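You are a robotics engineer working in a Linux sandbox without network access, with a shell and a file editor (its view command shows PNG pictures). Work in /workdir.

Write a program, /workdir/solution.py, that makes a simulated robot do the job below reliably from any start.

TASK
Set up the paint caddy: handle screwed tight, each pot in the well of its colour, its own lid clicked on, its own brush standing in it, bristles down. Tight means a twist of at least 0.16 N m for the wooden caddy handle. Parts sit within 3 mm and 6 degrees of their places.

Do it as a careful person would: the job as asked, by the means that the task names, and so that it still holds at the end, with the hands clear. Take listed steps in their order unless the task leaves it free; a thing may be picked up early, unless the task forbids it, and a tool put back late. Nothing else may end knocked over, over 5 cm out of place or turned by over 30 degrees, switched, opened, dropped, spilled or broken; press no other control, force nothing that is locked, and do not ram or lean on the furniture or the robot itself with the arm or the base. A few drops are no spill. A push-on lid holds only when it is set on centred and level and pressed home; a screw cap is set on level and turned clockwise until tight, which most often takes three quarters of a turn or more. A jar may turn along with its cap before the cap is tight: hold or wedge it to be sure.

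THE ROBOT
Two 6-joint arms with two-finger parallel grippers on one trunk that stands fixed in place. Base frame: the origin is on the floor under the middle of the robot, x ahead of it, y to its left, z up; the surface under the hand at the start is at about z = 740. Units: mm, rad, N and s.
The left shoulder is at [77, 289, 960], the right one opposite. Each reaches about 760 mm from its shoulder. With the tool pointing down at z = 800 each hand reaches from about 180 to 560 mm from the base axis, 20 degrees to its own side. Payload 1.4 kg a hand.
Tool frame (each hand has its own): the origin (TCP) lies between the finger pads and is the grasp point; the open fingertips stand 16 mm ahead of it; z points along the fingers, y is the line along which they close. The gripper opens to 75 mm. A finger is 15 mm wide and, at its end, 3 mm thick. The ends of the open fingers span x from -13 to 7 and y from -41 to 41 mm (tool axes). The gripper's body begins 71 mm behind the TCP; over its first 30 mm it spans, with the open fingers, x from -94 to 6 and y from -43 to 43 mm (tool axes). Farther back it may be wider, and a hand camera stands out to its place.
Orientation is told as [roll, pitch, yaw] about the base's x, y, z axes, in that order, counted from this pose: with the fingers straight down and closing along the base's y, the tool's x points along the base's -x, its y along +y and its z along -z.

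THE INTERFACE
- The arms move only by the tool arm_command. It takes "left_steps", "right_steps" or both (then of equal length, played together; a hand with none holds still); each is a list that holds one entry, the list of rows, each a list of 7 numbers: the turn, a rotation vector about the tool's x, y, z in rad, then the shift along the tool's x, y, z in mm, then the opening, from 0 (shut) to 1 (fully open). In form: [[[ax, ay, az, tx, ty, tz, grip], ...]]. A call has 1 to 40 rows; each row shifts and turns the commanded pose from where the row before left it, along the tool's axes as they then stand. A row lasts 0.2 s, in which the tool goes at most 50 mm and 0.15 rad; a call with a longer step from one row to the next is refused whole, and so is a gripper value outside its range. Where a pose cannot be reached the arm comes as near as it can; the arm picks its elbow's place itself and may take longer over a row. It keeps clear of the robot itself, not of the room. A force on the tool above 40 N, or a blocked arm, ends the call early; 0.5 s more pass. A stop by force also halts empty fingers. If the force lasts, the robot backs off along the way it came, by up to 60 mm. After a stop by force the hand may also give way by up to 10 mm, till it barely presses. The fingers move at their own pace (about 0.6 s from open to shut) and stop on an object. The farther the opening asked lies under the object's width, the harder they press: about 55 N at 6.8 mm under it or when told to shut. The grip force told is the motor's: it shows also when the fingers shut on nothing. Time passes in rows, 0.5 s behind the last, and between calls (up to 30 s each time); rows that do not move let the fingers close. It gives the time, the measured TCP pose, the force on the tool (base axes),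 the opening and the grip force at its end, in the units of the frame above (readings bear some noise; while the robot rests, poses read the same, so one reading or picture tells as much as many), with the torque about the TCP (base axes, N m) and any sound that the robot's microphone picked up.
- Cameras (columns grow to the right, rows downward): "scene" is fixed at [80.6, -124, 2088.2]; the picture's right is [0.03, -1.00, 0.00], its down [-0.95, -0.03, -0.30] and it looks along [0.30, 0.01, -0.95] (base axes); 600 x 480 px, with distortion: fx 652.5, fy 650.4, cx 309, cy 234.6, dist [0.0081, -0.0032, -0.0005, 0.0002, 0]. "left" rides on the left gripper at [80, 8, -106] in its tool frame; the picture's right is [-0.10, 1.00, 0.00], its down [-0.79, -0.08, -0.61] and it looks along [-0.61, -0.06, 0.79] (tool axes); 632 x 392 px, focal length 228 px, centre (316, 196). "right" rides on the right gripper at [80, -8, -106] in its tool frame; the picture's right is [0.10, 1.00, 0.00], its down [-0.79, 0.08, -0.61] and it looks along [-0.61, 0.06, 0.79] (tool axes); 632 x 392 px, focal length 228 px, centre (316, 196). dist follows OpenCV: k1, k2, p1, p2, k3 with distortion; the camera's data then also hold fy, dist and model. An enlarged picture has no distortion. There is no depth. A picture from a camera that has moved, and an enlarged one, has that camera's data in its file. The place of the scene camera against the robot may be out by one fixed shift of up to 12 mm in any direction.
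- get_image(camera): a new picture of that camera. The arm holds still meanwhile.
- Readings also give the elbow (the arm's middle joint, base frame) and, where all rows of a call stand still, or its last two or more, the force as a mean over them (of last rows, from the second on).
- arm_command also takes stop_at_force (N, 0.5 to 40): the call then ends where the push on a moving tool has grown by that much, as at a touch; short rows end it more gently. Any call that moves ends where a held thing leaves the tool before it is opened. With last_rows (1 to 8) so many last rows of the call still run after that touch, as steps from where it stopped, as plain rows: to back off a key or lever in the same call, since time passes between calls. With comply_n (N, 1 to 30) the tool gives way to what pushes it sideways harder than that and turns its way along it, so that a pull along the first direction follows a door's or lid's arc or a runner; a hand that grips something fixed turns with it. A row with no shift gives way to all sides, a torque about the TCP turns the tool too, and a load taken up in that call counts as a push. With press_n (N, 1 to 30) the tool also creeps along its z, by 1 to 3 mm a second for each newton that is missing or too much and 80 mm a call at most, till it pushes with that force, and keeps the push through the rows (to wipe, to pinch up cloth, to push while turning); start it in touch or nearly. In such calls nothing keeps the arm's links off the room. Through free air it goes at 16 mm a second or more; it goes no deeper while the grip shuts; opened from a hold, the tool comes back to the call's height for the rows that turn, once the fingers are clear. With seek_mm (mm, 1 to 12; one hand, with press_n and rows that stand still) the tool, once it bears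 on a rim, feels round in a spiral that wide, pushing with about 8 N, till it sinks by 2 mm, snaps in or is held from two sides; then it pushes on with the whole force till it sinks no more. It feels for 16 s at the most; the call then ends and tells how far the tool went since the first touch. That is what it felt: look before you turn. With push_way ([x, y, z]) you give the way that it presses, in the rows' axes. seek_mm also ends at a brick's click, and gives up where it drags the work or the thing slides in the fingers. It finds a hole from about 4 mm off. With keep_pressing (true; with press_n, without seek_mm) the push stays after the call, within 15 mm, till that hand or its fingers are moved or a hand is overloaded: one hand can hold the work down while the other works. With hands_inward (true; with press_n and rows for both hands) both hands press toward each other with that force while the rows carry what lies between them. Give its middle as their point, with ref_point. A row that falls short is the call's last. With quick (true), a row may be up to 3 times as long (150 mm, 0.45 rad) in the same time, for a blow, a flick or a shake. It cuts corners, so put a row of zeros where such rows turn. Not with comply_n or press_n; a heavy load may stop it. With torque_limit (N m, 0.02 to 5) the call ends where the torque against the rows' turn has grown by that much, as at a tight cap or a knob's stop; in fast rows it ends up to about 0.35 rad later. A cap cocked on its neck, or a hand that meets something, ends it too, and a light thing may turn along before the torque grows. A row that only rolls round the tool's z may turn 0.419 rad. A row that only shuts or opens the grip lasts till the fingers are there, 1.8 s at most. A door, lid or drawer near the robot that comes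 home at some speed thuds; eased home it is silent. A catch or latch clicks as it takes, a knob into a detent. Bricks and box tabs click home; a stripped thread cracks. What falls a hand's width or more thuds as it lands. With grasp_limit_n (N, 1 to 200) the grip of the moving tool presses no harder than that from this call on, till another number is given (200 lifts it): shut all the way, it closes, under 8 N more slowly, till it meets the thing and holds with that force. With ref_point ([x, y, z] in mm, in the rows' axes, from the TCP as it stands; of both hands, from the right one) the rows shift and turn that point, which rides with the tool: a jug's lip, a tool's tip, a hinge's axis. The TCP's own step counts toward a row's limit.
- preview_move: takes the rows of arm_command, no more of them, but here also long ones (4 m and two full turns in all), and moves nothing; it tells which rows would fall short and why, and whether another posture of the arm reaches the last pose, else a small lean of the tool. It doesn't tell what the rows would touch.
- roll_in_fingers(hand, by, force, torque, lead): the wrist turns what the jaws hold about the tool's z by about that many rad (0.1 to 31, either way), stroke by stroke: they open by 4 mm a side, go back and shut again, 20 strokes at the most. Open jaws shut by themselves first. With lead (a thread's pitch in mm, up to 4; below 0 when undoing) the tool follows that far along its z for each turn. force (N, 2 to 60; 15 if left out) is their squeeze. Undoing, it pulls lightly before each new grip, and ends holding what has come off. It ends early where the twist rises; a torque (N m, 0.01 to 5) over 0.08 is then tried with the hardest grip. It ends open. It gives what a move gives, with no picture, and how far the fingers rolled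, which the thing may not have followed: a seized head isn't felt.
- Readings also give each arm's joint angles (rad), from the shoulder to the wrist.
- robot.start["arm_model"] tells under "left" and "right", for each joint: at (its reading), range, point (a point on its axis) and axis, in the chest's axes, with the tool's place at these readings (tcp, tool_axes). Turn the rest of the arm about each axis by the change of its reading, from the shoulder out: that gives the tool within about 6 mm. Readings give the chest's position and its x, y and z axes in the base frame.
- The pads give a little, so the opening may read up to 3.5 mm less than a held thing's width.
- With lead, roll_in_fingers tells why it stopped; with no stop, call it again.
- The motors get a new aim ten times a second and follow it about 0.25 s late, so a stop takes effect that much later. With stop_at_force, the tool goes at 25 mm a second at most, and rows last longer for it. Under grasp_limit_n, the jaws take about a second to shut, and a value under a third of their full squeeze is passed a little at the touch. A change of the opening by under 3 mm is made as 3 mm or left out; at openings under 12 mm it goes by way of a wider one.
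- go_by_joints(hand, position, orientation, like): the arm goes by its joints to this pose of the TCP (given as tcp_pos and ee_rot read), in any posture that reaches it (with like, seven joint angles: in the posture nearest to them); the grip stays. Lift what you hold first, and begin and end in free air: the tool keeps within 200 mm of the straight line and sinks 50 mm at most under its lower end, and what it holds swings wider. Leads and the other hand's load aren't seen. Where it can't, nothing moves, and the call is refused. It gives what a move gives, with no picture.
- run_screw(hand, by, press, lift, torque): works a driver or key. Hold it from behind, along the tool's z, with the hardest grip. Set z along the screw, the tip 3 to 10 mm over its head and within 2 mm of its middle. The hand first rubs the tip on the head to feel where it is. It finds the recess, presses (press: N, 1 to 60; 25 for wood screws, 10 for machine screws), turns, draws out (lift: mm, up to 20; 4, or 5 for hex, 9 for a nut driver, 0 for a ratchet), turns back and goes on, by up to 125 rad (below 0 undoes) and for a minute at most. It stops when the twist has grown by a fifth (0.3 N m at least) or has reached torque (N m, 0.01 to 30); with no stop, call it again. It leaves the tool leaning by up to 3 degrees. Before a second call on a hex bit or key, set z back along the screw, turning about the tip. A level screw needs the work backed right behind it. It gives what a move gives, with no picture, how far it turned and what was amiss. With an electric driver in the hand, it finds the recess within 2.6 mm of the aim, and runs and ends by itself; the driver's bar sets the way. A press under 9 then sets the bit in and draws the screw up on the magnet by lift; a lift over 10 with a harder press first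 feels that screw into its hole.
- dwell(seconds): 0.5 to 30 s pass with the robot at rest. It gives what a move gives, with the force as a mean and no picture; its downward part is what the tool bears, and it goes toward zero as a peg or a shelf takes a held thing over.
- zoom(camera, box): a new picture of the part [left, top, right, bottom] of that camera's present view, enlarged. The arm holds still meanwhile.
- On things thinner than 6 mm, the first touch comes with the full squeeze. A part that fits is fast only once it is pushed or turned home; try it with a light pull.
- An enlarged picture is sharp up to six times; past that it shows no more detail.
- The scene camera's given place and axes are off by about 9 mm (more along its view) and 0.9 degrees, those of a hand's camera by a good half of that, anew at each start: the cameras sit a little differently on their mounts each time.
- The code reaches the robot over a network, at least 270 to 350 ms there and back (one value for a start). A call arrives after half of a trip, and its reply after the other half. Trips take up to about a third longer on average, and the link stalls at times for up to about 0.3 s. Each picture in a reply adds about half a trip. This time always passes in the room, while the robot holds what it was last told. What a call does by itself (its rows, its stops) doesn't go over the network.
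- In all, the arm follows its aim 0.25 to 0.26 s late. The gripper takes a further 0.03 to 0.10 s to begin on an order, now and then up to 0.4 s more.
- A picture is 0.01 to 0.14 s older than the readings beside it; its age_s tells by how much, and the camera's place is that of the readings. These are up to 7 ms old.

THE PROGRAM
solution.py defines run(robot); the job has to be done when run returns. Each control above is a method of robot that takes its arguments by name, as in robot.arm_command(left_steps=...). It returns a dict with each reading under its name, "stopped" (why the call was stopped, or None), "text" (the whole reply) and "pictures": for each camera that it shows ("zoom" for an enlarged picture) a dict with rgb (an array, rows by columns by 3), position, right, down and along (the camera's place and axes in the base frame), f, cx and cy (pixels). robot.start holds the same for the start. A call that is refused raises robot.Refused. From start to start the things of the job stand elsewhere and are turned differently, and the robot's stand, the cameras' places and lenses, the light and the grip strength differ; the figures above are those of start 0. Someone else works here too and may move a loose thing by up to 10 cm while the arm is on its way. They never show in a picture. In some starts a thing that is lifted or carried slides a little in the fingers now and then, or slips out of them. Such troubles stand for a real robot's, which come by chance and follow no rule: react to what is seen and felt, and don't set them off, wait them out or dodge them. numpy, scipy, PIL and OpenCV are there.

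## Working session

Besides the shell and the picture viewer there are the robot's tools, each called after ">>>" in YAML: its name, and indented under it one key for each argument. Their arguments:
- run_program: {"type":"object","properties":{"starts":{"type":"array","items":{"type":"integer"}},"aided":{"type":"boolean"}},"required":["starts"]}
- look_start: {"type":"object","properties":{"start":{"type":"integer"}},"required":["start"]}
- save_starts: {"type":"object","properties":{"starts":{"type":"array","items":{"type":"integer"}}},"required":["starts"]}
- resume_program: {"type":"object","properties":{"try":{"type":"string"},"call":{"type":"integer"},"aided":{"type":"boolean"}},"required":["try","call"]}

Start 0 reads:
clock: 0.0
left_tcp_pos: [315.5, 113.8, 968.8]
left_ee_rot: [0.004, -0.007, -0.007]
left_contact_force: [0.2, 1.2, 0.9]
left_ft_torque: [0.04, -0.04, -0.01]
left_width: 75.0
left_gripper_force: 0.0
left_joint angles: [0.56, 0.305, 0.0, 1.515, 1.316, 1.578, 0.553]
left_elbow: [144.1, 247.0, 1211.9]
right_tcp_pos: [283.2, -175.2, 1005.1]
right_ee_rot: [0.012, 0.003, 0.004]
right_contact_force: [-0.4, 0.7, -0.6]
right_ft_torque: [0.02, 0.03, 0.0]
right_width: 75.0
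right_gripper_force: 0.1
right_joint angles: [0.431, 0.089, 0.0, 1.634, 1.417, 1.559, 0.428]
right_elbow: [99.0, -282.0, 1223.0]
chest position: [0.1, 0.1, 960.1]
chest axes: [[1.0, -0.0004, 0.0], [0.0004, 1.0, 0.0], [0.0, 0.0, 1.0]]
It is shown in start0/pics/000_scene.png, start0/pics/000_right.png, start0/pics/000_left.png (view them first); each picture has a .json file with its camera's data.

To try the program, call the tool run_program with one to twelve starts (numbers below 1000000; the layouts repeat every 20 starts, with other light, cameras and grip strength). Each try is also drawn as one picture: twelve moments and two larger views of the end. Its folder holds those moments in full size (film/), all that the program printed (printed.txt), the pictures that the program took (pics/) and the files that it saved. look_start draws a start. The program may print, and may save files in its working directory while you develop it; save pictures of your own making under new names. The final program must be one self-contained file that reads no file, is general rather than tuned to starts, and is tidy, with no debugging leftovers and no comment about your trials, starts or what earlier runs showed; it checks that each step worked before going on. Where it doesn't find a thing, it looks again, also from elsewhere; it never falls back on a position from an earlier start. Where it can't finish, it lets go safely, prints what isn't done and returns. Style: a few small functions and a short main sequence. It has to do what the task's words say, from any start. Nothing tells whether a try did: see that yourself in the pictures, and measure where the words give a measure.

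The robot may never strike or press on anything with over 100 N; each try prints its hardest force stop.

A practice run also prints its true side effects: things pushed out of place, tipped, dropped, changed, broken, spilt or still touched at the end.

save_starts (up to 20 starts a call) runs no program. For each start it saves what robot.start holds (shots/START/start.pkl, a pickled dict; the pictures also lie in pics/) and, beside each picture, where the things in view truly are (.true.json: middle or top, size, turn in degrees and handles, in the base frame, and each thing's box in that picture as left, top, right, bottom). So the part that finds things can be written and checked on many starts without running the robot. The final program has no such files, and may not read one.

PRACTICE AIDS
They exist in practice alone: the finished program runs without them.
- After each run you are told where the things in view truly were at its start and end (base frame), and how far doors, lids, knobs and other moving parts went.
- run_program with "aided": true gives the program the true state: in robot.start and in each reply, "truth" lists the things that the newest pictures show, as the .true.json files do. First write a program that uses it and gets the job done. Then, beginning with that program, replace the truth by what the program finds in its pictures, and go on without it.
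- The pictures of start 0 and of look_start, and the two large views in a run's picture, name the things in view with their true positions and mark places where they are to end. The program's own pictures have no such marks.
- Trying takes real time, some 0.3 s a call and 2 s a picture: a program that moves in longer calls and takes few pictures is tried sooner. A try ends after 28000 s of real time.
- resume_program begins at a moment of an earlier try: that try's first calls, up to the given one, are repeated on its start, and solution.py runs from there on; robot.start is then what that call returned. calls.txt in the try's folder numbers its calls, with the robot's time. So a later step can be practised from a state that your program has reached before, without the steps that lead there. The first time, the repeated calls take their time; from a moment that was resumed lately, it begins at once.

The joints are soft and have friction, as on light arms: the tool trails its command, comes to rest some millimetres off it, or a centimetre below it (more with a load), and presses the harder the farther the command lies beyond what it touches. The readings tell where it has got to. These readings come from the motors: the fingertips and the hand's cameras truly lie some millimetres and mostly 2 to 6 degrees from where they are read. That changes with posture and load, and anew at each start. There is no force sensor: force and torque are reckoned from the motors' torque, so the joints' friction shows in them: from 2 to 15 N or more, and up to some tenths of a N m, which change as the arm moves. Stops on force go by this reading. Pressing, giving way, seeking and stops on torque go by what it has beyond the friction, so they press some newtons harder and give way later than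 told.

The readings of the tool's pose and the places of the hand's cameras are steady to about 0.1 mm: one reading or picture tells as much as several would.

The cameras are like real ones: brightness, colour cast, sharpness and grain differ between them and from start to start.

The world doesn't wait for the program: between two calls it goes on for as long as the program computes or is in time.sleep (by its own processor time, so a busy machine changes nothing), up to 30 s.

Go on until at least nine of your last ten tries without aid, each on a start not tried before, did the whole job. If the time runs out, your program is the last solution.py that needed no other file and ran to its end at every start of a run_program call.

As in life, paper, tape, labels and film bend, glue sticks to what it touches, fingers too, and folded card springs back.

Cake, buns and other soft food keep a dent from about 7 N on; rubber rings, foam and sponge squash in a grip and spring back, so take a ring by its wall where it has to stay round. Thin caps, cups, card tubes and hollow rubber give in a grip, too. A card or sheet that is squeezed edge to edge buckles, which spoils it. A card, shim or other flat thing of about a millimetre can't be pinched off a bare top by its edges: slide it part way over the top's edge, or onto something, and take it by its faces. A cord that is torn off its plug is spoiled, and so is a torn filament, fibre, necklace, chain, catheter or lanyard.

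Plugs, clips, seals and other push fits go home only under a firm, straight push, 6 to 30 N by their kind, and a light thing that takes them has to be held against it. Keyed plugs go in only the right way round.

```bash
cd /workdir; ls -laR . | head -50; cat start0/pics/*.json; nproc; free -g; python3 -c "import cv2, scipy, numpy; print(cv2.__version__, scipy.__version__, numpy.__version__)"
```

```text
.:
total 16
drwxr-xr-x  4 agent agent 4096 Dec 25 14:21 .
drwxr-xr-x 22 root  root  4096 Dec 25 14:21 ..
drwxr-xr-x  2 agent agent 4096 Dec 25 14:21 pics
drwxr-xr-x  3 agent agent 4096 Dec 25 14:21 start0

./pics:
total 8
drwxr-xr-x 2 agent agent 4096 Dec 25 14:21 .
drwxr-xr-x 4 agent agent 4096 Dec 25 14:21 ..

./start0:
total 12
drwxr-xr-x 3 agent agent 4096 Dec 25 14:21 .
drwxr-xr-x 4 agent agent 4096 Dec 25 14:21 ..
drwxr-xr-x 2 agent agent 4096 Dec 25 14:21 pics

./start0/pics:
total 1096
drwxr-xr-x 2 agent agent   4096 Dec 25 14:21 .
drwxr-xr-x 3 agent agent   4096 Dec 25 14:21 ..
-rw-r--r-- 1 agent agent    196 Jan  1  1970 000_left.json
-rw-r--r-- 1 agent agent 307714 Jan  1  1970 000_left.png
-rw-r--r-- 1 agent agent    196 Jan  1  1970 000_right.json
-rw-r--r-- 1 agent agent 338861 Jan  1  1970 000_right.png
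-rw-r--r-- 1 agent agent    275 Jan  1  1970 000_scene.json
-rw-r--r-- 1 agent agent 449149 Jan  1  1970 000_scene.png
{"position": [234.8, 122.4, 1074.1], "right": [0.1048, 0.9945, 0.0037], "down": [0.7814, -0.0847, 0.6183], "along": [0.6152, -0.0618, -0.786], "f": 228.3, "cx": 316.0, "cy": 196.0, "age_s": 0.049}{"position": [204.1, -185.4, 1111.6], "right": [-0.1006, 0.9949, 0.0125], "down": [0.7887, 0.0721, 0.6105], "along": [0.6064, 0.0712, -0.792], "f": 228.3, "cx": 316.0, "cy": 196.0, "age_s": 0.023}{"position": [80.6, -124.0, 2088.2], "right": [0.0334, -0.9994, 0.0], "down": [-0.9542, -0.0319, -0.2975], "along": [0.2973, 0.0099, -0.9547], "f": 652.5, "cx": 309.0, "cy": 234.6, "fy": 650.4, "dist": [0.0081, -0.0032, -0.0005, 0.0002, 0], "model": "radial", "age_s": 0.035}2
               total        used        free      shared  buff/cache   available
Mem:               3           0           3           0           0           3
Swap:              0           0           0
4.12.0 1.16.1 2.3.5
```

View /workdir/start0/pics/000_scene.png

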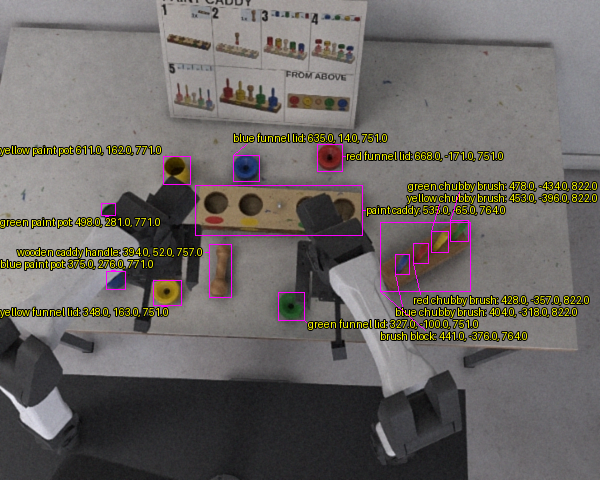

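View /workdir/start0/pics/000_right.png

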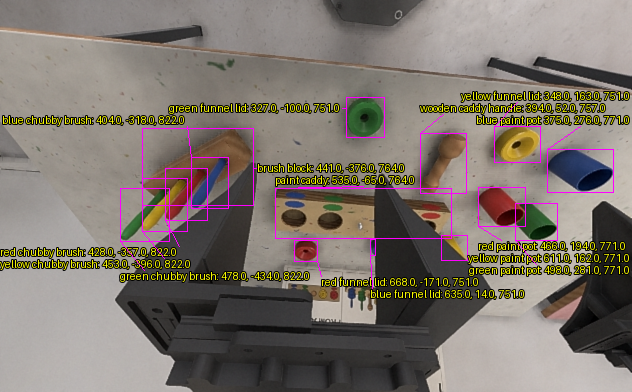

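View /workdir/start0/pics/000_left.png

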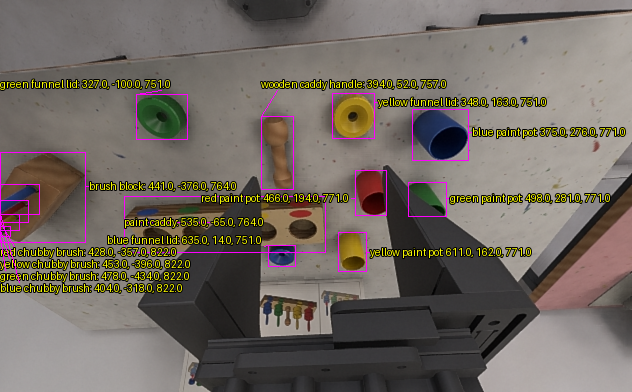

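>>> save_starts:
  starts: [0,1,2,3,4,5,6,7,8,9,10,11,12,13,14,15,16,17,18,19]

```text
shots/0: start.pkl, pics/000_scene.true.json, pics/000_right.true.json, pics/000_left.true.json
shots/1: start.pkl, pics/000_scene.true.json, pics/000_right.true.json, pics/000_left.true.json
shots/2: start.pkl, pics/000_scene.true.json, pics/000_right.true.json, pics/000_left.true.json
shots/3: start.pkl, pics/000_scene.true.json, pics/000_right.true.json, pics/000_left.true.json
shots/4: start.pkl, pics/000_scene.true.json, pics/000_right.true.json, pics/000_left.true.json
shots/5: start.pkl, pics/000_scene.true.json, pics/000_right.true.json, pics/000_left.true.json
shots/6: start.pkl, pics/000_scene.true.json, pics/000_right.true.json, pics/000_left.true.json
shots/7: start.pkl, pics/000_scene.true.json, pics/000_right.true.json, pics/000_left.true.json
shots/8: start.pkl, pics/000_scene.true.json, pics/000_right.true.json, pics/000_left.true.json
shots/9: start.pkl, pics/000_scene.true.json, pics/000_right.true.json, pics/000_left.true.json
shots/10: start.pkl, pics/000_scene.true.json, pics/000_right.true.json, pics/000_left.true.json
shots/11: start.pkl, pics/000_scene.true.json, pics/000_right.true.json, pics/000_left.true.json
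shots/12: start.pkl, pics/000_scene.true.json, pics/000_right.true.json, pics/000_left.true.json
shots/13: start.pkl, pics/000_scene.true.json, pics/000_right.true.json, pics/000_left.true.json
shots/14: start.pkl, pics/000_scene.true.json, pics/000_right.true.json, pics/000_left.true.json
shots/15: start.pkl, pics/000_scene.true.json, pics/000_right.true.json, pics/000_left.true.json
shots/16: start.pkl, pics/000_scene.true.json, pics/000_right.true.json, pics/000_left.true.json
shots/17: start.pkl, pics/000_scene.true.json, pics/000_right.true.json, pics/000_left.true.json
shots/18: start.pkl, pics/000_scene.true.json, pics/000_right.true.json, pics/000_left.true.json
shots/19: start.pkl, pics/000_scene.true.json, pics/000_right.true.json, pics/000_left.true.json
```

>>> look_start:
  start: 1

```text
clock: 0.0
left_tcp_pos: [287.0, 424.9, 966.2]
left_ee_rot: [0.009, 0.014, 0.009]
left_contact_force: [0.3, -0.8, 0.7]
left_ft_torque: [0.0, 0.03, -0.01]
left_width: 74.9
left_gripper_force: 0.1
left_joint angles: [-0.426, 0.11, 0.0, 1.766, 1.274, 1.585, -0.419]
left_elbow: [104.9, 320.0, 1221.9]
right_tcp_pos: [319.1, -230.4, 1013.5]
right_ee_rot: [0.014, 0.0, 0.005]
right_contact_force: [0.4, 0.3, -0.2]
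right_ft_torque: [0.03, 0.03, 0.0]
right_width: 74.9
right_gripper_force: 0.1
right_joint angles: [0.22, 0.154, 0.0, 1.527, 1.457, 1.557, 0.215]
right_elbow: [119.1, -287.0, 1221.0]
chest position: [0.1, -0.0, 959.9]
chest axes: [[1.0, -0.0004, 0.0], [0.0004, 1.0, 0.0], [0.0, 0.0, 1.0]]
pictures: runs/002_start1/pics/000_scene.png, runs/002_start1/pics/000_right.png, runs/002_start1/pics/000_left.png
```

```bash
cd /workdir; ls -R shots/0 runs; cat shots/0/pics/000_scene.true.json; echo; python3 -c "
import pickle
d=pickle.load(open('shots/0/start.pkl','rb'))
for k,v in d.items():
    if k=='pictures':
        for c,p in v.items(): print(c,{a:(b if a!='rgb' else b.shape) for a,b in p.items()})
    else: print(k,v)
"
```

```text
runs:
002_start1

runs/002_start1:
pics

runs/002_start1/pics:
000_left.json
000_left.png
000_right.json
000_right.png
000_scene.json
000_scene.png

shots/0:
pics
start.pkl

shots/0/pics:
000_left.json
000_left.png
000_left.true.json
000_right.json
000_right.png
000_right.true.json
000_scene.json
000_scene.png
000_scene.true.json
{"time_s": 0.0, "things": [{"name": "paint caddy", "centre": [535.0, -65.0, 764.0], "size": [352.0, 92.0, 48.0], "yaw": -91.0, "tilt": 0, "foot_top_z": [740.0, 788.0], "box": [195, 185, 362, 235]}, {"name": "red paint pot", "centre": [466.0, 194.0, 771.0], "size": [48.0, 48.0, 62.0], "yaw": 69.0, "tilt": 0, "foot_top_z": [740.0, 802.0]}, {"name": "red chubby brush", "centre": [428.0, -357.0, 822.0], "size": [15.0, 15.0, 149.0], "yaw": -58.0, "tilt": 0, "foot_top_z": [748.0, 897.0], "box": [413, 243, 428, 263]}, {"name": "yellow paint pot", "centre": [611.0, 162.0, 771.0], "size": [48.0, 48.0, 62.0], "yaw": 90.0, "tilt": 0, "foot_top_z": [740.0, 802.0], "box": [163, 156, 190, 184]}, {"name": "yellow chubby brush", "centre":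 [453.0, -396.0, 822.0], "size": [15.0, 15.0, 149.0], "yaw": -58.0, "tilt": 0, "foot_top_z": [748.0, 897.0], "box": [431, 231, 448, 252]}, {"name": "green paint pot", "centre": [498.0, 281.0, 771.0], "size": [48.0, 48.0, 62.0], "yaw": -71.0, "tilt": 0, "foot_top_z": [740.0, 802.0], "box": [101, 203, 115, 215]}, {"name": "green chubby brush", "centre": [478.0, -434.0, 822.0], "size": [15.0, 15.0, 149.0], "yaw": -58.0, "tilt": 0, "foot_top_z": [748.0, 897.0], "box": [450, 220, 468, 241]}, {"name": "blue paint pot", "centre": [375.0, 276.0, 771.0], "size": [48.0, 48.0, 62.0], "yaw": 108.0, "tilt": 0, "foot_top_z": [740.0, 802.0], "box": [106, 271, 125, 289]}, {"name": "blue chubby brush", "centre": [404.0, -318.0, 822.0], "size": [15.0, 15.0, 149.0], "yaw": -58.0, "tilt": 0, "foot_top_z": [748.0, 897.0], "box": [395, 254, 409, 274]}, {"name": "wooden caddy handle", "centre": [394.0, 52.0, 757.0], "size": [36.0, 36.0, 109.0], "yaw": -2.0, "tilt": 88, "foot_top_z": [737.0, 777.0], "box": [209, 244, 231, 297]}, {"name": "red funnel lid", "centre": [668.0, -171.0, 751.0], "size": [56.0, 56.0, 22.0], "yaw": 99.0, "tilt": 0, "foot_top_z": [740.0, 762.0], "box": [317, 144, 342, 171]}, {"name": "yellow funnel lid", "centre": [348.0, 163.0, 751.0], "size": [56.0, 56.0, 22.0], "yaw": 162.0, "tilt": 0, "foot_top_z": [740.0, 762.0], "box": [153, 280, 181, 305]}, {"name": "green funnel lid", "centre": [327.0, -100.0, 751.0], "size": [56.0, 56.0, 22.0], "yaw": -168.0, "tilt": 0, "foot_top_z": [740.0, 762.0], "box": [278, 292, 304, 320]}, {"name": "blue funnel lid", "centre": [635.0, 14.0, 751.0], "size": [56.0, 56.0, 22.0], "yaw": -88.0, "tilt": 0, "foot_top_z": [740.0, 762.0], "box": [233, 155, 259, 181]}, {"name": "brush block", "centre": [441.0, -376.0, 764.0], "size": [190.0, 56.0, 48.0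], "yaw": -58.0, "tilt": 0, "foot_top_z": [740.0, 788.0], "box": [380, 222, 470, 291]}]}
stopped None
text clock: 0.0
left_tcp_pos: [315.5, 113.8, 968.8]
left_ee_rot: [0.004, -0.007, -0.007]
left_contact_force: [0.2, 1.2, 0.9]
left_ft_torque: [0.04, -0.04, -0.01]
left_width: 75.0
left_gripper_force: 0.0
left_joint angles: [0.56, 0.305, 0.0, 1.515, 1.316, 1.578, 0.553]
left_elbow: [144.1, 247.0, 1211.9]
right_tcp_pos: [283.2, -175.2, 1005.1]
right_ee_rot: [0.012, 0.003, 0.004]
right_contact_force: [-0.4, 0.7, -0.6]
right_ft_torque: [0.02, 0.03, 0.0]
right_width: 75.0
right_gripper_force: 0.1
right_joint angles: [0.431, 0.089, 0.0, 1.634, 1.417, 1.559, 0.428]
right_elbow: [99.0, -282.0, 1223.0]
chest position: [0.1, 0.1, 960.1]
chest axes: [[1.0, -0.0004, 0.0], [0.0004, 1.0, 0.0], [0.0, 0.0, 1.0]]
clock 0.0
left_tcp_pos [315.5, 113.8, 968.8]
left_ee_rot [0.004, -0.007, -0.007]
left_contact_force [0.2, 1.2, 0.9]
left_ft_torque [0.04, -0.04, -0.01]
left_width 75.0
left_gripper_force 0.0
left_joint angles [0.56, 0.305, 0.0, 1.515, 1.316, 1.578, 0.553]
left_elbow [144.1, 247.0, 1211.9]
right_tcp_pos [283.2, -175.2, 1005.1]
right_ee_rot [0.012, 0.003, 0.004]
right_contact_force [-0.4, 0.7, -0.6]
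right_ft_torque [0.02, 0.03, 0.0]
right_width 75.0
right_gripper_force 0.1
right_joint angles [0.431, 0.089, 0.0, 1.634, 1.417, 1.559, 0.428]
right_elbow [99.0, -282.0, 1223.0]
chest position [0.1, 0.1, 960.1]
chest axes [[1.0, -0.0004, 0.0], [0.0004, 1.0, 0.0], [0.0, 0.0, 1.0]]
scene {'position': array([  80.6, -124. , 2088.2]), 'right': array([ 0.0334, -0.9994,  0.    ]), 'down': array([-0.9542, -0.0319, -0.2975]), 'along': array([ 0.2973,  0.0099, -0.9547]), 'f': 652.5, 'cx': 309.0, 'cy': 234.6, 'fy': 650.4, 'dist': array([ 0.0081, -0.0032, -0.0005,  0.0002,  0.    ]), 'model': 'radial', 'age_s': 0.035, 'rgb': (480, 600, 3)}
right {'position': array([ 204.1, -185.4, 1111.6]), 'right': array([-0.1006,  0.9949,  0.0125]), 'down': array([0.7887, 0.0721, 0.6105]), 'along': array([ 0.6064,  0.0712, -0.792 ]), 'f': 228.3, 'cx': 316.0, 'cy': 196.0, 'age_s': 0.023, 'rgb': (392, 632, 3)}
left {'position': array([ 234.8,  122.4, 1074.1]), 'right': array([0.1048, 0.9945, 0.0037]), 'down': array([ 0.7814, -0.0847,  0.6183]), 'along': array([ 0.6152, -0.0618, -0.786 ]), 'f': 228.3, 'cx': 316.0, 'cy': 196.0, 'age_s': 0.049, 'rgb': (392, 632, 3)}
arm_model {'left': {'at': [0.55973, 0.30491, 0.0, 1.51564, 1.31598, 1.57708, 0.55292], 'range': [[-2.58309, 3.01942], [-1.53589, 2.05949], [0.0, 0.0], [0.03491, 3.05433], [-1.53589, 1.53589], [0.03491, 3.10669], [-2.05949, 2.05949]], 'point': [[60.0, 300.0, -40.9], [76.9, 289.4, 0.0], [76.9, 289.4, 0.0], [144.1, 247.3, 251.8], [357.8, 113.4, 249.4], [391.6, 92.2, 175.6], [358.5, 113.3, 140.1]], 'axis': [[0.0, 0.0, -1.0], [0.5309, 0.8474, 0.0], [0.0, 0.0, 0.0], [0.5309, 0.8474, 0.0], [0.5309, 0.8474, 0.0], [0.8474, -0.5309, 0.0052], [-0.0078, -0.0026, 1.0]], 'slides': [False, False, False, False, False, False, False], 'tcp': [315.5, 113.9, 8.8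], 'tool_axes': [[-0.9999, 0.0067, -0.0078], [0.0066, 1.0, 0.0027], [0.0078, 0.0026, -1.0]]}, 'right': {'at': [0.4311, 0.08884, 0.0, 1.63363, 1.41738, 1.55858, 0.42708], 'range': [[-2.58309, 3.01942], [-1.53589, 2.05949], [0.0, 0.0], [0.03491, 3.05433], [-1.53589, 1.53589], [0.03491, 3.10669], [-2.05949, 2.05949]], 'point': [[60.0, -300.0, -40.9], [78.2, -291.6, 0.0], [78.2, -291.6, 0.0], [99.4, -281.8, 263.0], [327.7, -176.8, 285.3], [363.7, -160.3, 211.3], [327.7, -176.4, 176.0]], 'axis': [[0.0, 0.0, 1.0], [-0.4179, 0.9085, 0.0], [0.0, 0.0, 0.0], [-0.4179, 0.9085, 0.0], [-0.4179, 0.9085, 0.0], [-0.9085, -0.4179, -0.0017], [-0.0036, 0.0119, -0.9999]], 'slides': [False, False, False, False, False, False, False], 'tcp': [283.2, -175.0, 45.1], 'tool_axes': [[-1.0, -0.0041, 0.0035], [-0.0041, 0.9999, 0.0119], [-0.0036, 0.0119, -0.9999]]}}
```

View /workdir/runs/002_start1/pics/000_scene.png

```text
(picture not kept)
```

```bash
cd /workdir; mkdir -p dev; cat > dev/m.py <<'E'
import pickle, json, numpy as np, cv2
ims=[]
for s in range(20):
    d=pickle.load(open(f'shots/{s}/start.pkl','rb'))
    im=d['pictures']['scene']['rgb'][:,:,::-1].copy()
    cv2.putText(im,str(s),(5,30),0,1,(0,255,255),2)
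    ims.append(im)
    p=d['pictures']['scene']
    T={}
    for c in ['scene','left','right']:
        for t in json.load(open(f'shots/{s}/pics/000_{c}.true.json'))['things']: T[t['name']]=t
    print(s,'cam',p['position'],p['along'],p['f'],im.shape,'L',d['left_tcp_pos'],'R',d['right_tcp_pos'], d['chest position'])
    print('   ',' | '.join(f"{n.replace(' paint','').replace(' chubby','').replace(' funnel','').replace('wooden caddy ','')} {int(t['centre'][0])},{int(t['centre'][1])}"+(f",{int(t['centre'][2])} y{t['yaw']:.0f} {t['size']}" if 'caddy' in n or 'block' in n else '') for n,t in sorted(T.items()) ))
for k in range(0,20,6):
    g=ims[k:k+6]
    while len(g)<6: g.append(np.zeros_like(g[0]))
    cv2.imwrite(f'dev/mont{k//6}.png',np.vstack([np.hstack(g[:3]),np.hstack(g[3:])]))
E
python3 dev/m.py
```

```text
0 cam [  80.6 -124.  2088.2] [ 0.2973  0.0099 -0.9547] 652.5 (480, 600, 3) L [315.5, 113.8, 968.8] R [283.2, -175.2, 1005.1] [0.1, 0.1, 960.1]
    blue brush 404,-318 | blue lid 635,14 | blue pot 375,276 | brush block 441,-376,764 y-58 [190.0, 56.0, 48.0] | green brush 478,-434 | green lid 327,-100 | green pot 498,281 | paint caddy 535,-65,764 y-91 [352.0, 92.0, 48.0] | red brush 428,-357 | red lid 668,-171 | red pot 466,194 | handle 394,52,757 y-2 [36.0, 36.0, 109.0] | yellow brush 453,-396 | yellow lid 348,163 | yellow pot 611,162
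1 cam [ 267.  -222.5 1813.3] [ 0.1833  0.1243 -0.9752] 418.8 (480, 600, 3) L [287.0, 424.9, 966.2] R [319.1, -230.4, 1013.5] [0.1, -0.0, 959.9]
    blue brush 379,-297 | blue lid 317,19 | blue pot 486,324 | brush block 416,-355,764 y-58 [190.0, 56.0, 48.0] | green brush 453,-413 | green lid 545,-286 | green pot 587,-15 | paint caddy 441,6,764 y-89 [352.0, 92.0, 48.0] | red brush 403,-336 | red lid 301,-74 | red pot 553,100 | handle 570,-130,757 y40 [36.0, 36.0, 109.0] | yellow brush 428,-375 | yellow lid 321,132 | yellow pot 648,276
2 cam [ 192.8   59.2 1828.4] [ 0.1521 -0.0204 -0.9882] 470.3 (480, 600, 3) L [321.3, 230.9, 967.8] R [287.7, -418.5, 965.8] [-0.0, 0.0, 960.1]
    blue brush 423,-206 | blue lid 598,-60 | blue pot 612,116 | brush block 437,-273,764 y-78 [190.0, 56.0, 48.0] | green brush 452,-341 | green lid 365,170 | green pot 653,279 | paint caddy 472,36,764 y-92 [352.0, 92.0, 48.0] | red brush 433,-251 | red lid 331,-96 | red pot 529,261 | handle 273,174,757 y-115 [36.0, 36.0, 109.0] | yellow brush 442,-296 | yellow lid 435,362 | yellow pot 520,428
3 cam [ 247.4  100.  1851.3] [ 0.1924 -0.0897 -0.9772] 435.9 (480, 600, 3) L [268.2, 453.3, 965.3] R [256.4, -471.1, 966.6] [-0.0, -0.1, 959.9]
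    blue brush 516,-215 | blue lid 371,135 | blue pot 586,273 | brush block 541,-280,764 y-69 [190.0, 56.0, 48.0] | green brush 565,-344 | green lid 425,-205 | green pot 277,184 | paint caddy 493,29,764 y-87 [352.0, 92.0, 48.0] | red brush 532,-258 | red lid 309,-100 | red pot 330,402 | handle 638,-109,757 y-54 [36.0, 36.0, 109.0] | yellow brush 549,-301 | yellow lid 473,262 | yellow pot 579,453
4 cam [-900.  1659.  1644.5] [ 0.5809 -0.7421 -0.3345] 652.5 (480, 600, 3) L [288.4, 419.7, 967.5] R [326.5, -221.3, 991.5] [0.0, 0.0, 959.9]
    blue brush 455,-274 | blue lid 363,126 | blue pot 334,256 | brush block 457,-342,764 y-88 [190.0, 56.0, 48.0] | green brush 460,-411 | green lid 354,-277 | green pot 395,453 | paint caddy 480,0,764 y-90 [352.0, 92.0, 48.0] | red brush 456,-319 | red lid 409,268 | red pot 506,296 | handle 592,13,757 y-20 [36.0, 36.0, 109.0] | yellow brush 458,-365 | yellow lid 612,154 | yellow pot 269,166
5 cam [  38.4  -36.6 1862.5] [ 0.3479  0.0657 -0.9352] 489.5 (480, 600, 3) L [309.4, 120.2, 968.9] R [257.8, -470.0, 966.7] [0.0, -0.1, 960.0]
    blue brush 539,-236 | blue lid 624,167 | blue pot 360,160 | brush block 548,-305,764 y-83 [190.0, 56.0, 48.0] | green brush 556,-373 | green lid 435,-255 | green pot 541,395 | paint caddy 471,58,764 y91 [352.0, 92.0, 48.0] | red brush 545,-282 | red lid 633,-154 | red pot 268,303 | handle 342,-117,757 y-107 [36.0, 36.0, 109.0] | yellow brush 551,-328 | yellow lid 425,289 | yellow pot 597,525
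6 cam [ 322.5 -100.7 1827.8] [ 0.1901 -0.0114 -0.9817] 517.5 (480, 600, 3) L [299.8, 395.4, 966.2] R [320.4, -230.7, 968.2] [0.1, -0.2, 959.9]
    blue brush 454,-280 | blue lid 380,32 | blue pot 543,19 | brush block 456,-349,764 y-89 [190.0, 56.0, 48.0] | green brush 457,-418 | green lid 544,-179 | green pot 608,334 | paint caddy 667,-200,764 y93 [352.0, 92.0, 48.0] | red brush 455,-326 | red lid 674,129 | red pot 392,344 | handle 329,-241,757 y123 [36.0, 36.0, 109.0] | yellow brush 456,-372 | yellow lid 501,-84 | yellow pot 571,241
7 cam [ 239.1  -92.3 1814.3] [ 0.2212  0.0116 -0.9752] 480.7 (480, 600, 3) L [270.1, 42.5, 969.6] R [277.2, -279.8, 968.0] [0.0, -0.1, 959.9]
    blue brush 522,-324 | blue lid 336,-90 | blue pot 616,-66 | brush block 502,-391,764 y-107 [190.0, 56.0, 48.0] | green brush 482,-457 | green lid 351,-443 | green pot 575,46 | paint caddy 459,-57,764 y-91 [352.0, 92.0, 48.0] | red brush 509,-369 | red lid 589,-208 | red pot 395,249 | handle 652,-311,757 y153 [36.0, 36.0, 109.0] | yellow brush 496,-413 | yellow lid 299,118 | yellow pot 531,334
8 cam [ 202.6  -47.8 1835.6] [ 0.1262  0.0176 -0.9918] 498.4 (480, 600, 3) L [301.3, 393.2, 964.3] R [298.2, -258.2, 1026.2] [0.1, -0.1, 959.8]
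    blue brush 460,-246 | blue lid 496,-2 | blue pot 512,378 | brush block 460,-315,764 y-90 [190.0, 56.0, 48.0] | green brush 460,-384 | green lid 280,42 | green pot 637,220 | paint caddy 560,-290,764 y-91 [352.0, 92.0, 48.0] | red brush 460,-292 | red lid 397,109 | red pot 309,279 | handle 275,-122,757 y-98 [36.0, 36.0, 109.0] | yellow brush 460,-338 | yellow lid 496,85 | yellow pot 553,188
9 cam [ 299.6  282.9 1771.4] [ 0.2152 -0.298  -0.93  ] 422.9 (480, 600, 3) L [318.5, 93.1, 969.2] R [335.8, -208.2, 968.8] [0.1, 0.2, 960.1]
    blue brush 658,-164 | blue lid 323,288 | blue pot 598,411 | brush block 666,-232,764 y-83 [190.0, 56.0, 48.0] | green brush 674,-301 | green lid 378,-303 | green pot 659,25 | paint caddy 485,33,764 y-77 [352.0, 92.0, 48.0] | red brush 663,-209 | red lid 328,-190 | red pot 418,415 | handle 488,-211,757 y-165 [36.0, 36.0, 109.0] | yellow brush 669,-255 | yellow lid 572,270 | yellow pot 420,270
10 cam [  87.3 -441.4 1660.9] [ 0.4236  0.5028 -0.7535] 584.1 (480, 600, 3) L [295.9, 155.0, 1005.5] R [271.1, -447.4, 968.0] [0.1, -0.1, 960.0]
    blue brush 504,-172 | blue lid 597,297 | blue pot 587,85 | brush block 494,-240,764 y-98 [190.0, 56.0, 48.0] | green brush 485,-308 | green lid 331,107 | green pot 349,215 | paint caddy 463,111,764 y-85 [352.0, 92.0, 48.0] | red brush 498,-217 | red lid 596,-32 | red pot 494,466 | handle 609,-238,757 y-35 [36.0, 36.0, 109.0] | yellow brush 491,-263 | yellow lid 330,328 | yellow pot 682,419
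11 cam [ 210.9 -135.7 1803.1] [ 0.1192  0.1056 -0.9872] 439.1 (480, 600, 3) L [287.0, 427.6, 967.0] R [281.3, -179.3, 1008.7] [0.1, -0.0, 960.1]
    blue brush 404,-299 | blue lid 309,66 | blue pot 559,331 | brush block 437,-360,764 y-62 [190.0, 56.0, 48.0] | green brush 470,-420 | green lid 314,-187 | green pot 585,75 | paint caddy 450,32,764 y-103 [352.0, 92.0, 48.0] | red brush 426,-340 | red lid 604,-76 | red pot 421,338 | handle 597,-190,757 y-75 [36.0, 36.0, 109.0] | yellow brush 448,-380 | yellow lid 282,-63 | yellow pot 270,314
12 cam [ 2.6310e+02 -1.8000e+00  1.8418e+03] [ 0.1213 -0.0693 -0.9902] 497.3 (480, 600, 3) L [277.1, 437.3, 966.4] R [246.1, -485.0, 993.4] [0.2, -0.2, 959.9]
    blue brush 540,-303 | blue lid 320,109 | blue pot 634,16 | brush block 507,-364,764 y-119 [190.0, 56.0, 48.0] | green brush 473,-424 | green lid 397,-168 | green pot 639,170 | paint caddy 530,0,764 y-90 [352.0, 92.0, 48.0] | red brush 518,-344 | red lid 421,-59 | red pot 512,400 | handle 419,66,757 y-93 [36.0, 36.0, 109.0] | yellow brush 495,-384 | yellow lid 502,272 | yellow pot 409,218
13 cam [ 201.9   17.4 1804.4] [ 0.264  -0.0372 -0.9638] 451.7 (480, 600, 3) L [302.7, 137.5, 969.3] R [260.9, -460.0, 967.5] [0.0, 0.0, 960.0]
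    blue brush 530,-183 | blue lid 313,8 | blue pot 336,157 | brush block 555,-248,764 y-69 [190.0, 56.0, 48.0] | green brush 579,-312 | green lid 290,-112 | green pot 654,372 | paint caddy 527,79,764 y122 [352.0, 92.0, 48.0] | red brush 547,-226 | red lid 347,-236 | red pot 279,277 | handle 440,-153,757 y-111 [36.0, 36.0, 109.0] | yellow brush 563,-269 | yellow lid 331,397 | yellow pot 531,411
14 cam [ 135.8  237.8 1941.2] [ 0.2737 -0.118  -0.9546] 463.7 (480, 600, 3) L [347.4, 189.7, 969.1] R [287.8, -421.5, 965.6] [-0.1, 0.0, 960.1]
    blue brush 480,-2 | blue lid 269,249 | blue pot 326,155 | brush block 517,-61,764 y-58 [190.0, 56.0, 48.0] | green brush 554,-119 | green lid 367,-24 | green pot 590,672 | leaflet 752,341 | paint caddy 430,250,764 y-90 [352.0, 92.0, 48.0] | red brush 505,-41 | red lid 587,276 | red pot 460,508 | handle 363,-219,757 y74 [36.0, 36.0, 109.0] | yellow brush 529,-80 | yellow lid 230,372 | yellow pot 574,389
15 cam [ -90.6  963.4 1700.6] [ 0.3714 -0.664  -0.649 ] 652.5 (480, 600, 3) L [311.2, 246.0, 1004.5] R [285.3, -426.3, 966.5] [0.0, 0.1, 960.1]
    blue brush 559,-122 | blue lid 230,252 | blue pot 528,169 | brush block 517,-176,764 y-128 [190.0, 56.0, 48.0] | green brush 475,-231 | green lid 532,34 | green pot 440,408 | leaflet 694,172 | paint caddy 430,150,764 y-90 [352.0, 92.0, 48.0] | red brush 531,-158 | red lid 364,-127 | red pot 357,497 | handle 316,93,757 y-129 [36.0, 36.0, 109.0] | yellow brush 503,-194 | yellow lid 332,391 | yellow pot 321,203
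16 cam [ 218.6  101.7 1866.9] [ 0.1471 -0.1208 -0.9817] 481.8 (480, 600, 3) L [274.3, 449.6, 965.6] R [251.3, -474.2, 1015.5] [0.1, -0.0, 960.0]
    blue brush 489,-154 | blue lid 619,31 | blue pot 434,498 | brush block 497,-222,764 y-83 [190.0, 56.0, 48.0] | green brush 506,-291 | green lid 318,-214 | green pot 571,333 | paint caddy 495,94,764 y-94 [352.0, 92.0, 48.0] | red brush 494,-200 | red lid 611,239 | red pot 296,167 | handle 643,-219,757 y-54 [36.0, 36.0, 109.0] | yellow brush 500,-245 | yellow lid 385,73 | yellow pot 449,339
17 cam [ 245.9 -233.9 1754.5] [ 0.2313  0.2249 -0.9465] 482.0 (480, 600, 3) L [283.0, 429.3, 967.8] R [300.1, -146.4, 968.8] [-0.1, 0.2, 959.8]
    blue brush 536,-177 | blue lid 350,-103 | blue pot 471,333 | brush block 530,-245,764 y-96 [190.0, 56.0, 48.0] | green brush 523,-314 | green lid 406,-229 | green pot 631,79 | paint caddy 482,53,764 y-97 [352.0, 92.0, 48.0] | red brush 532,-223 | red lid 315,-3 | red pot 314,218 | handle 319,-280,757 y-83 [36.0, 36.0, 109.0] | yellow brush 527,-268 | yellow lid 358,329 | yellow pot 575,305
18 cam [  32.9 -218.7 2185.6] [ 0.3042  0.1944 -0.9326] 652.5 (480, 600, 3) L [348.7, 188.1, 968.2] R [266.5, -455.4, 1010.1] [0.1, -0.0, 960.1]
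    blue brush 501,-138 | blue lid 573,226 | blue pot 430,350 | brush block 520,-205,764 y-74 [190.0, 56.0, 48.0] | green brush 539,-271 | green lid 318,-117 | green pot 554,393 | leaflet 759,119 | paint caddy 471,99,764 y91 [352.0, 92.0, 48.0] | red brush 513,-183 | red lid 323,287 | red pot 429,539 | handle 355,82,757 y-118 [36.0, 36.0, 109.0] | yellow brush 526,-227 | yellow lid 228,312 | yellow pot 246,167
19 cam [ 252.1  329.  1782. ] [ 0.1716 -0.3252 -0.93  ] 414.3 (480, 600, 3) L [264.7, 71.0, 968.9] R [340.4, -198.3, 968.8] [-0.0, 0.1, 959.9]
    blue brush 483,-214 | blue lid 256,265 | blue pot 249,148 | brush block 490,-283,764 y-84 [190.0, 56.0, 48.0] | green brush 497,-352 | green lid 304,-297 | green pot 366,417 | paint caddy 478,46,764 y-104 [352.0, 92.0, 48.0] | red brush 488,-260 | red lid 254,-93 | red pot 389,327 | handle 307,-193,757 y-6 [36.0, 36.0, 109.0] | yellow brush 492,-306 | yellow lid 335,38 | yellow pot 597,394
```

View /workdir/dev/mont0.png

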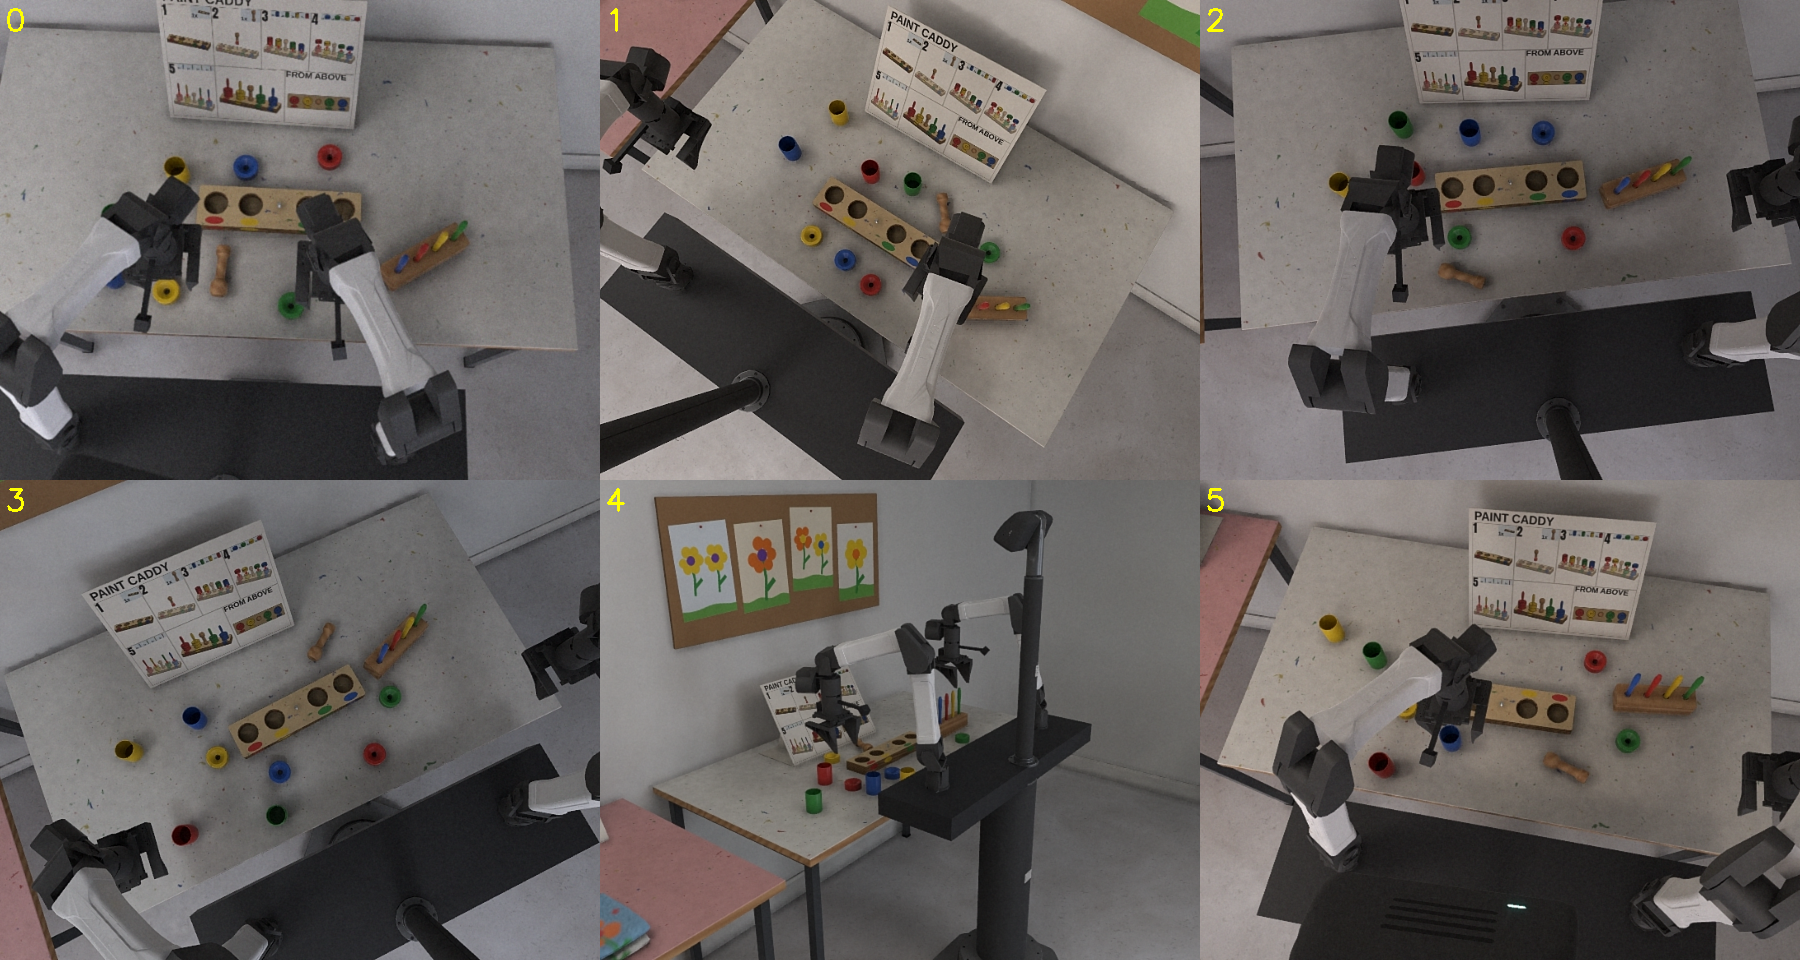

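View /workdir/dev/mont1.png

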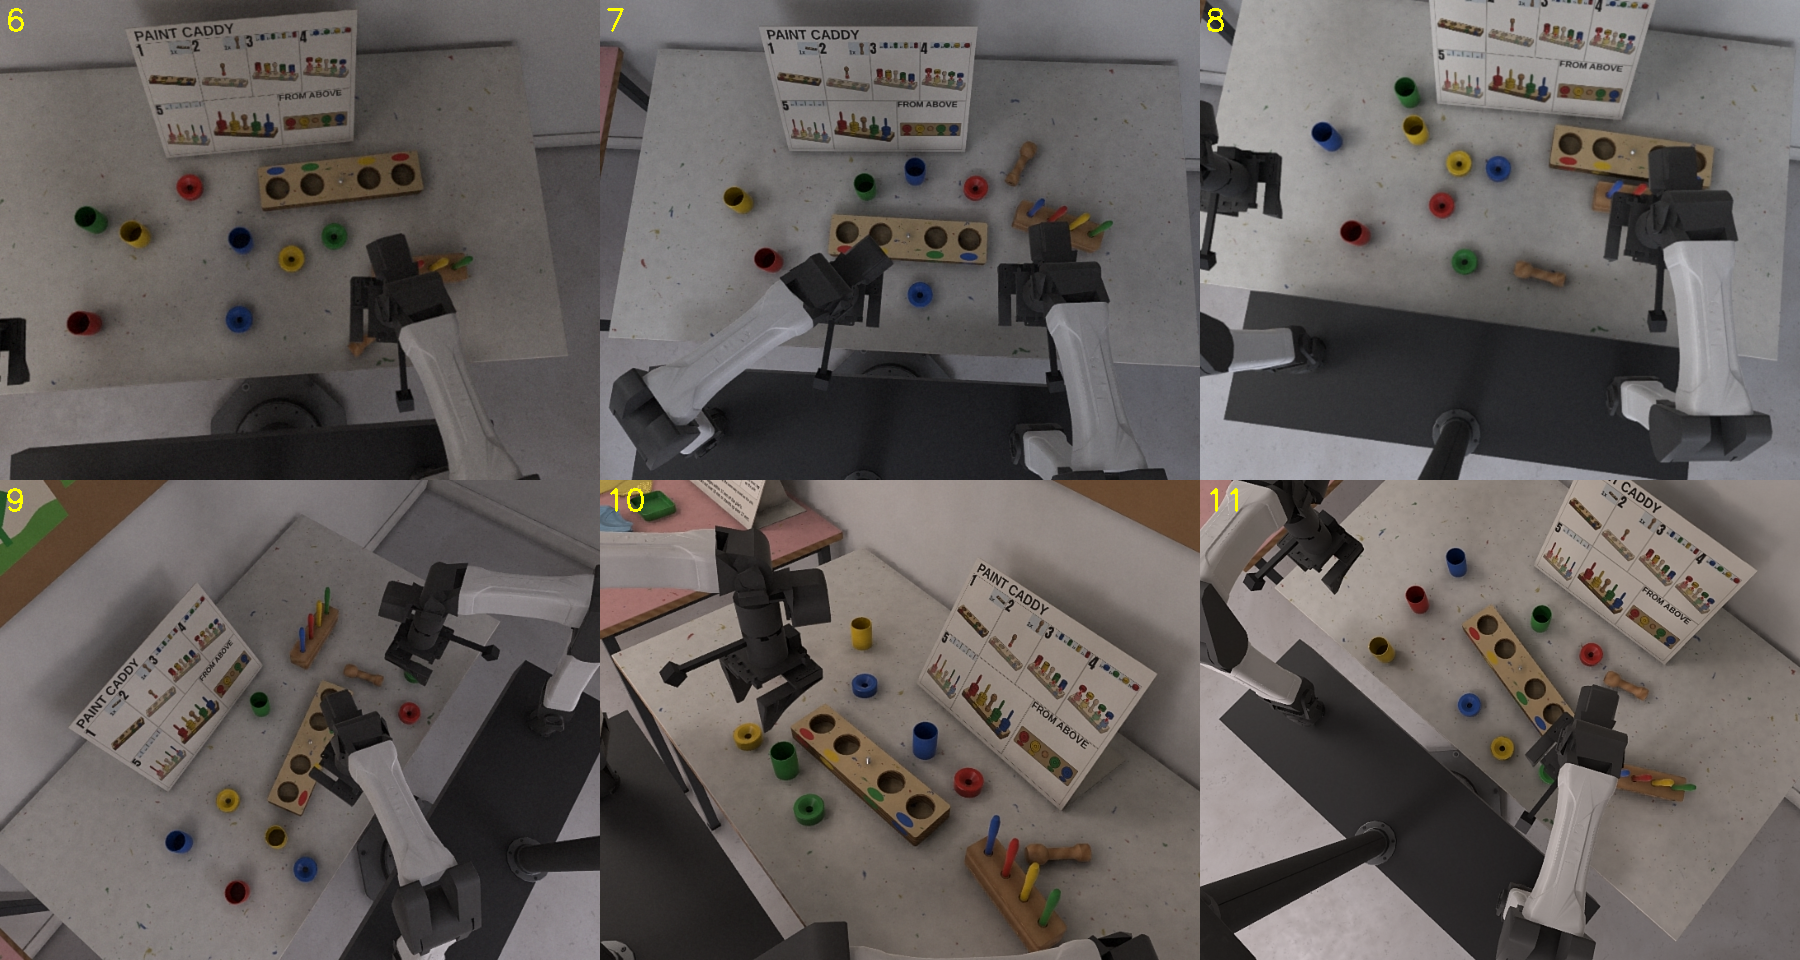

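View /workdir/dev/mont2.png

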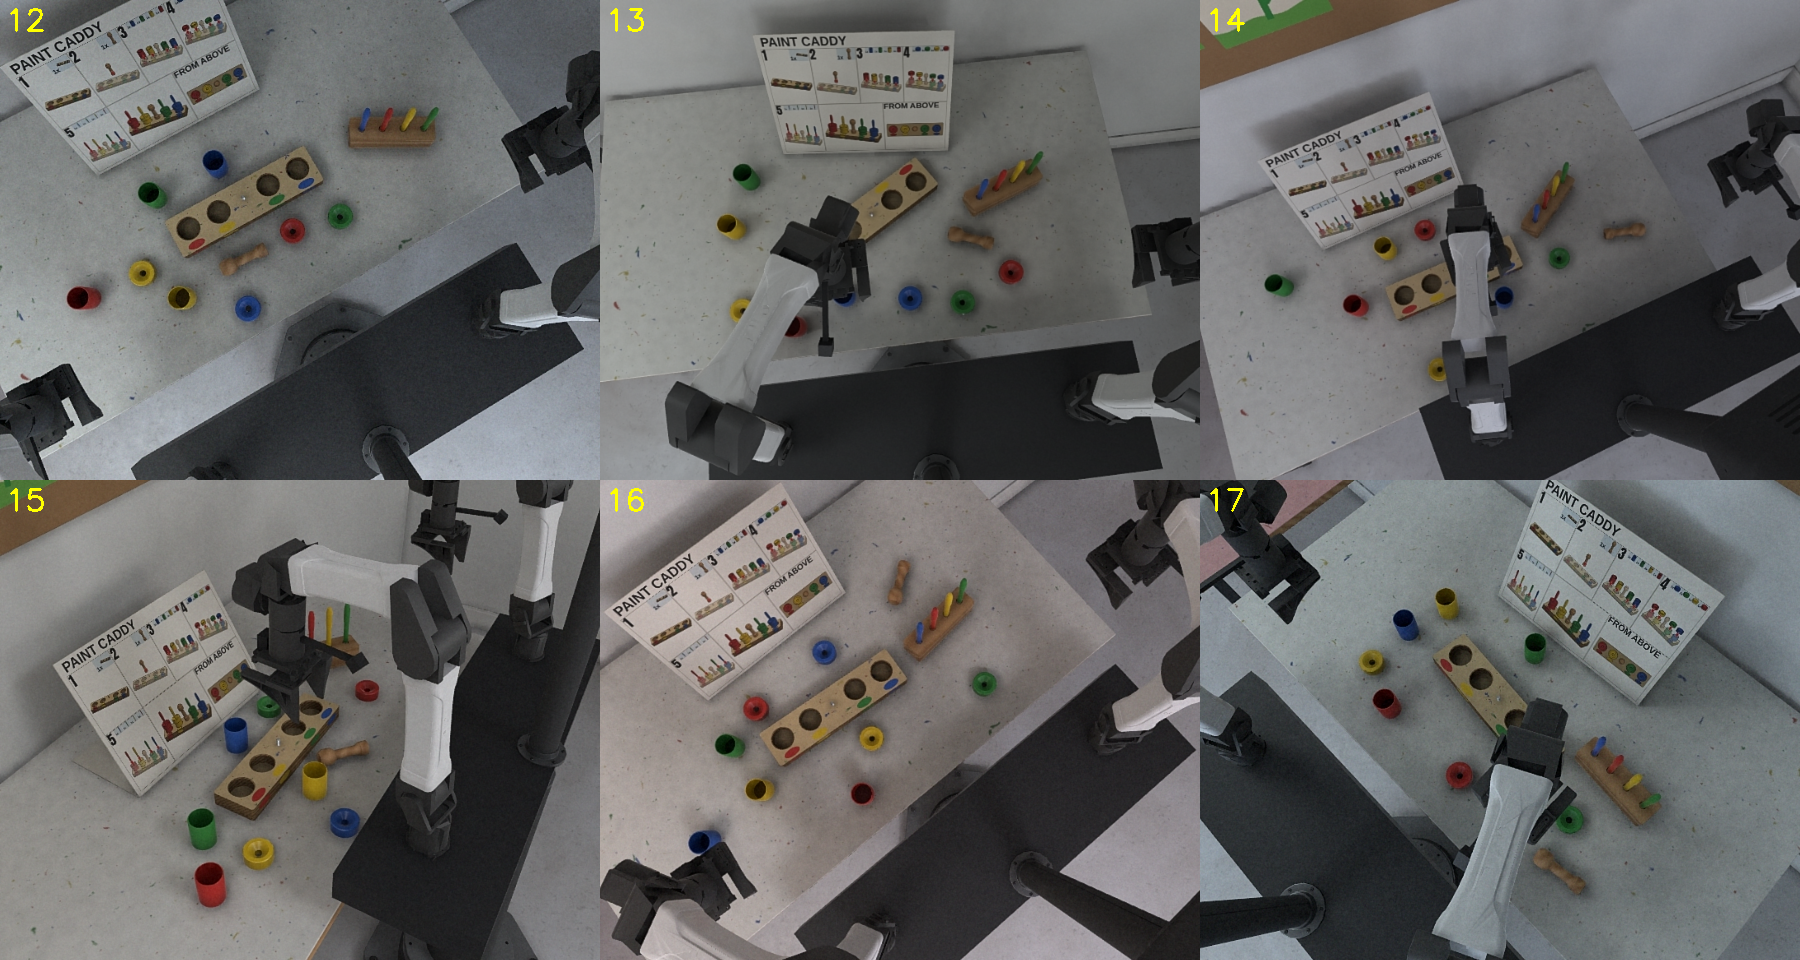

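```bash
cd /workdir; cat > solution.py <<'E'
import numpy as np
from PIL import Image
def run(robot):
    print([m for m in dir(robot) if not m.startswith('_')])
    for i,b in enumerate([[315,80,560,325],[225,220,395,385],[360,330,500,470],[380,320,500,400],[330,265,410,325],[225,225,305,305]]):
        r=robot.zoom(camera='scene',box=b)
        p=r['pictures']['zoom']
        print({k:(v if k!='rgb' else v.shape) for k,v in p.items()})
        print(r['text'])
        Image.fromarray(p['rgb']).save(f'z{i}.png')
    print(r.keys())
    print(r.get('truth'))
E
```

```text
(no output)
```

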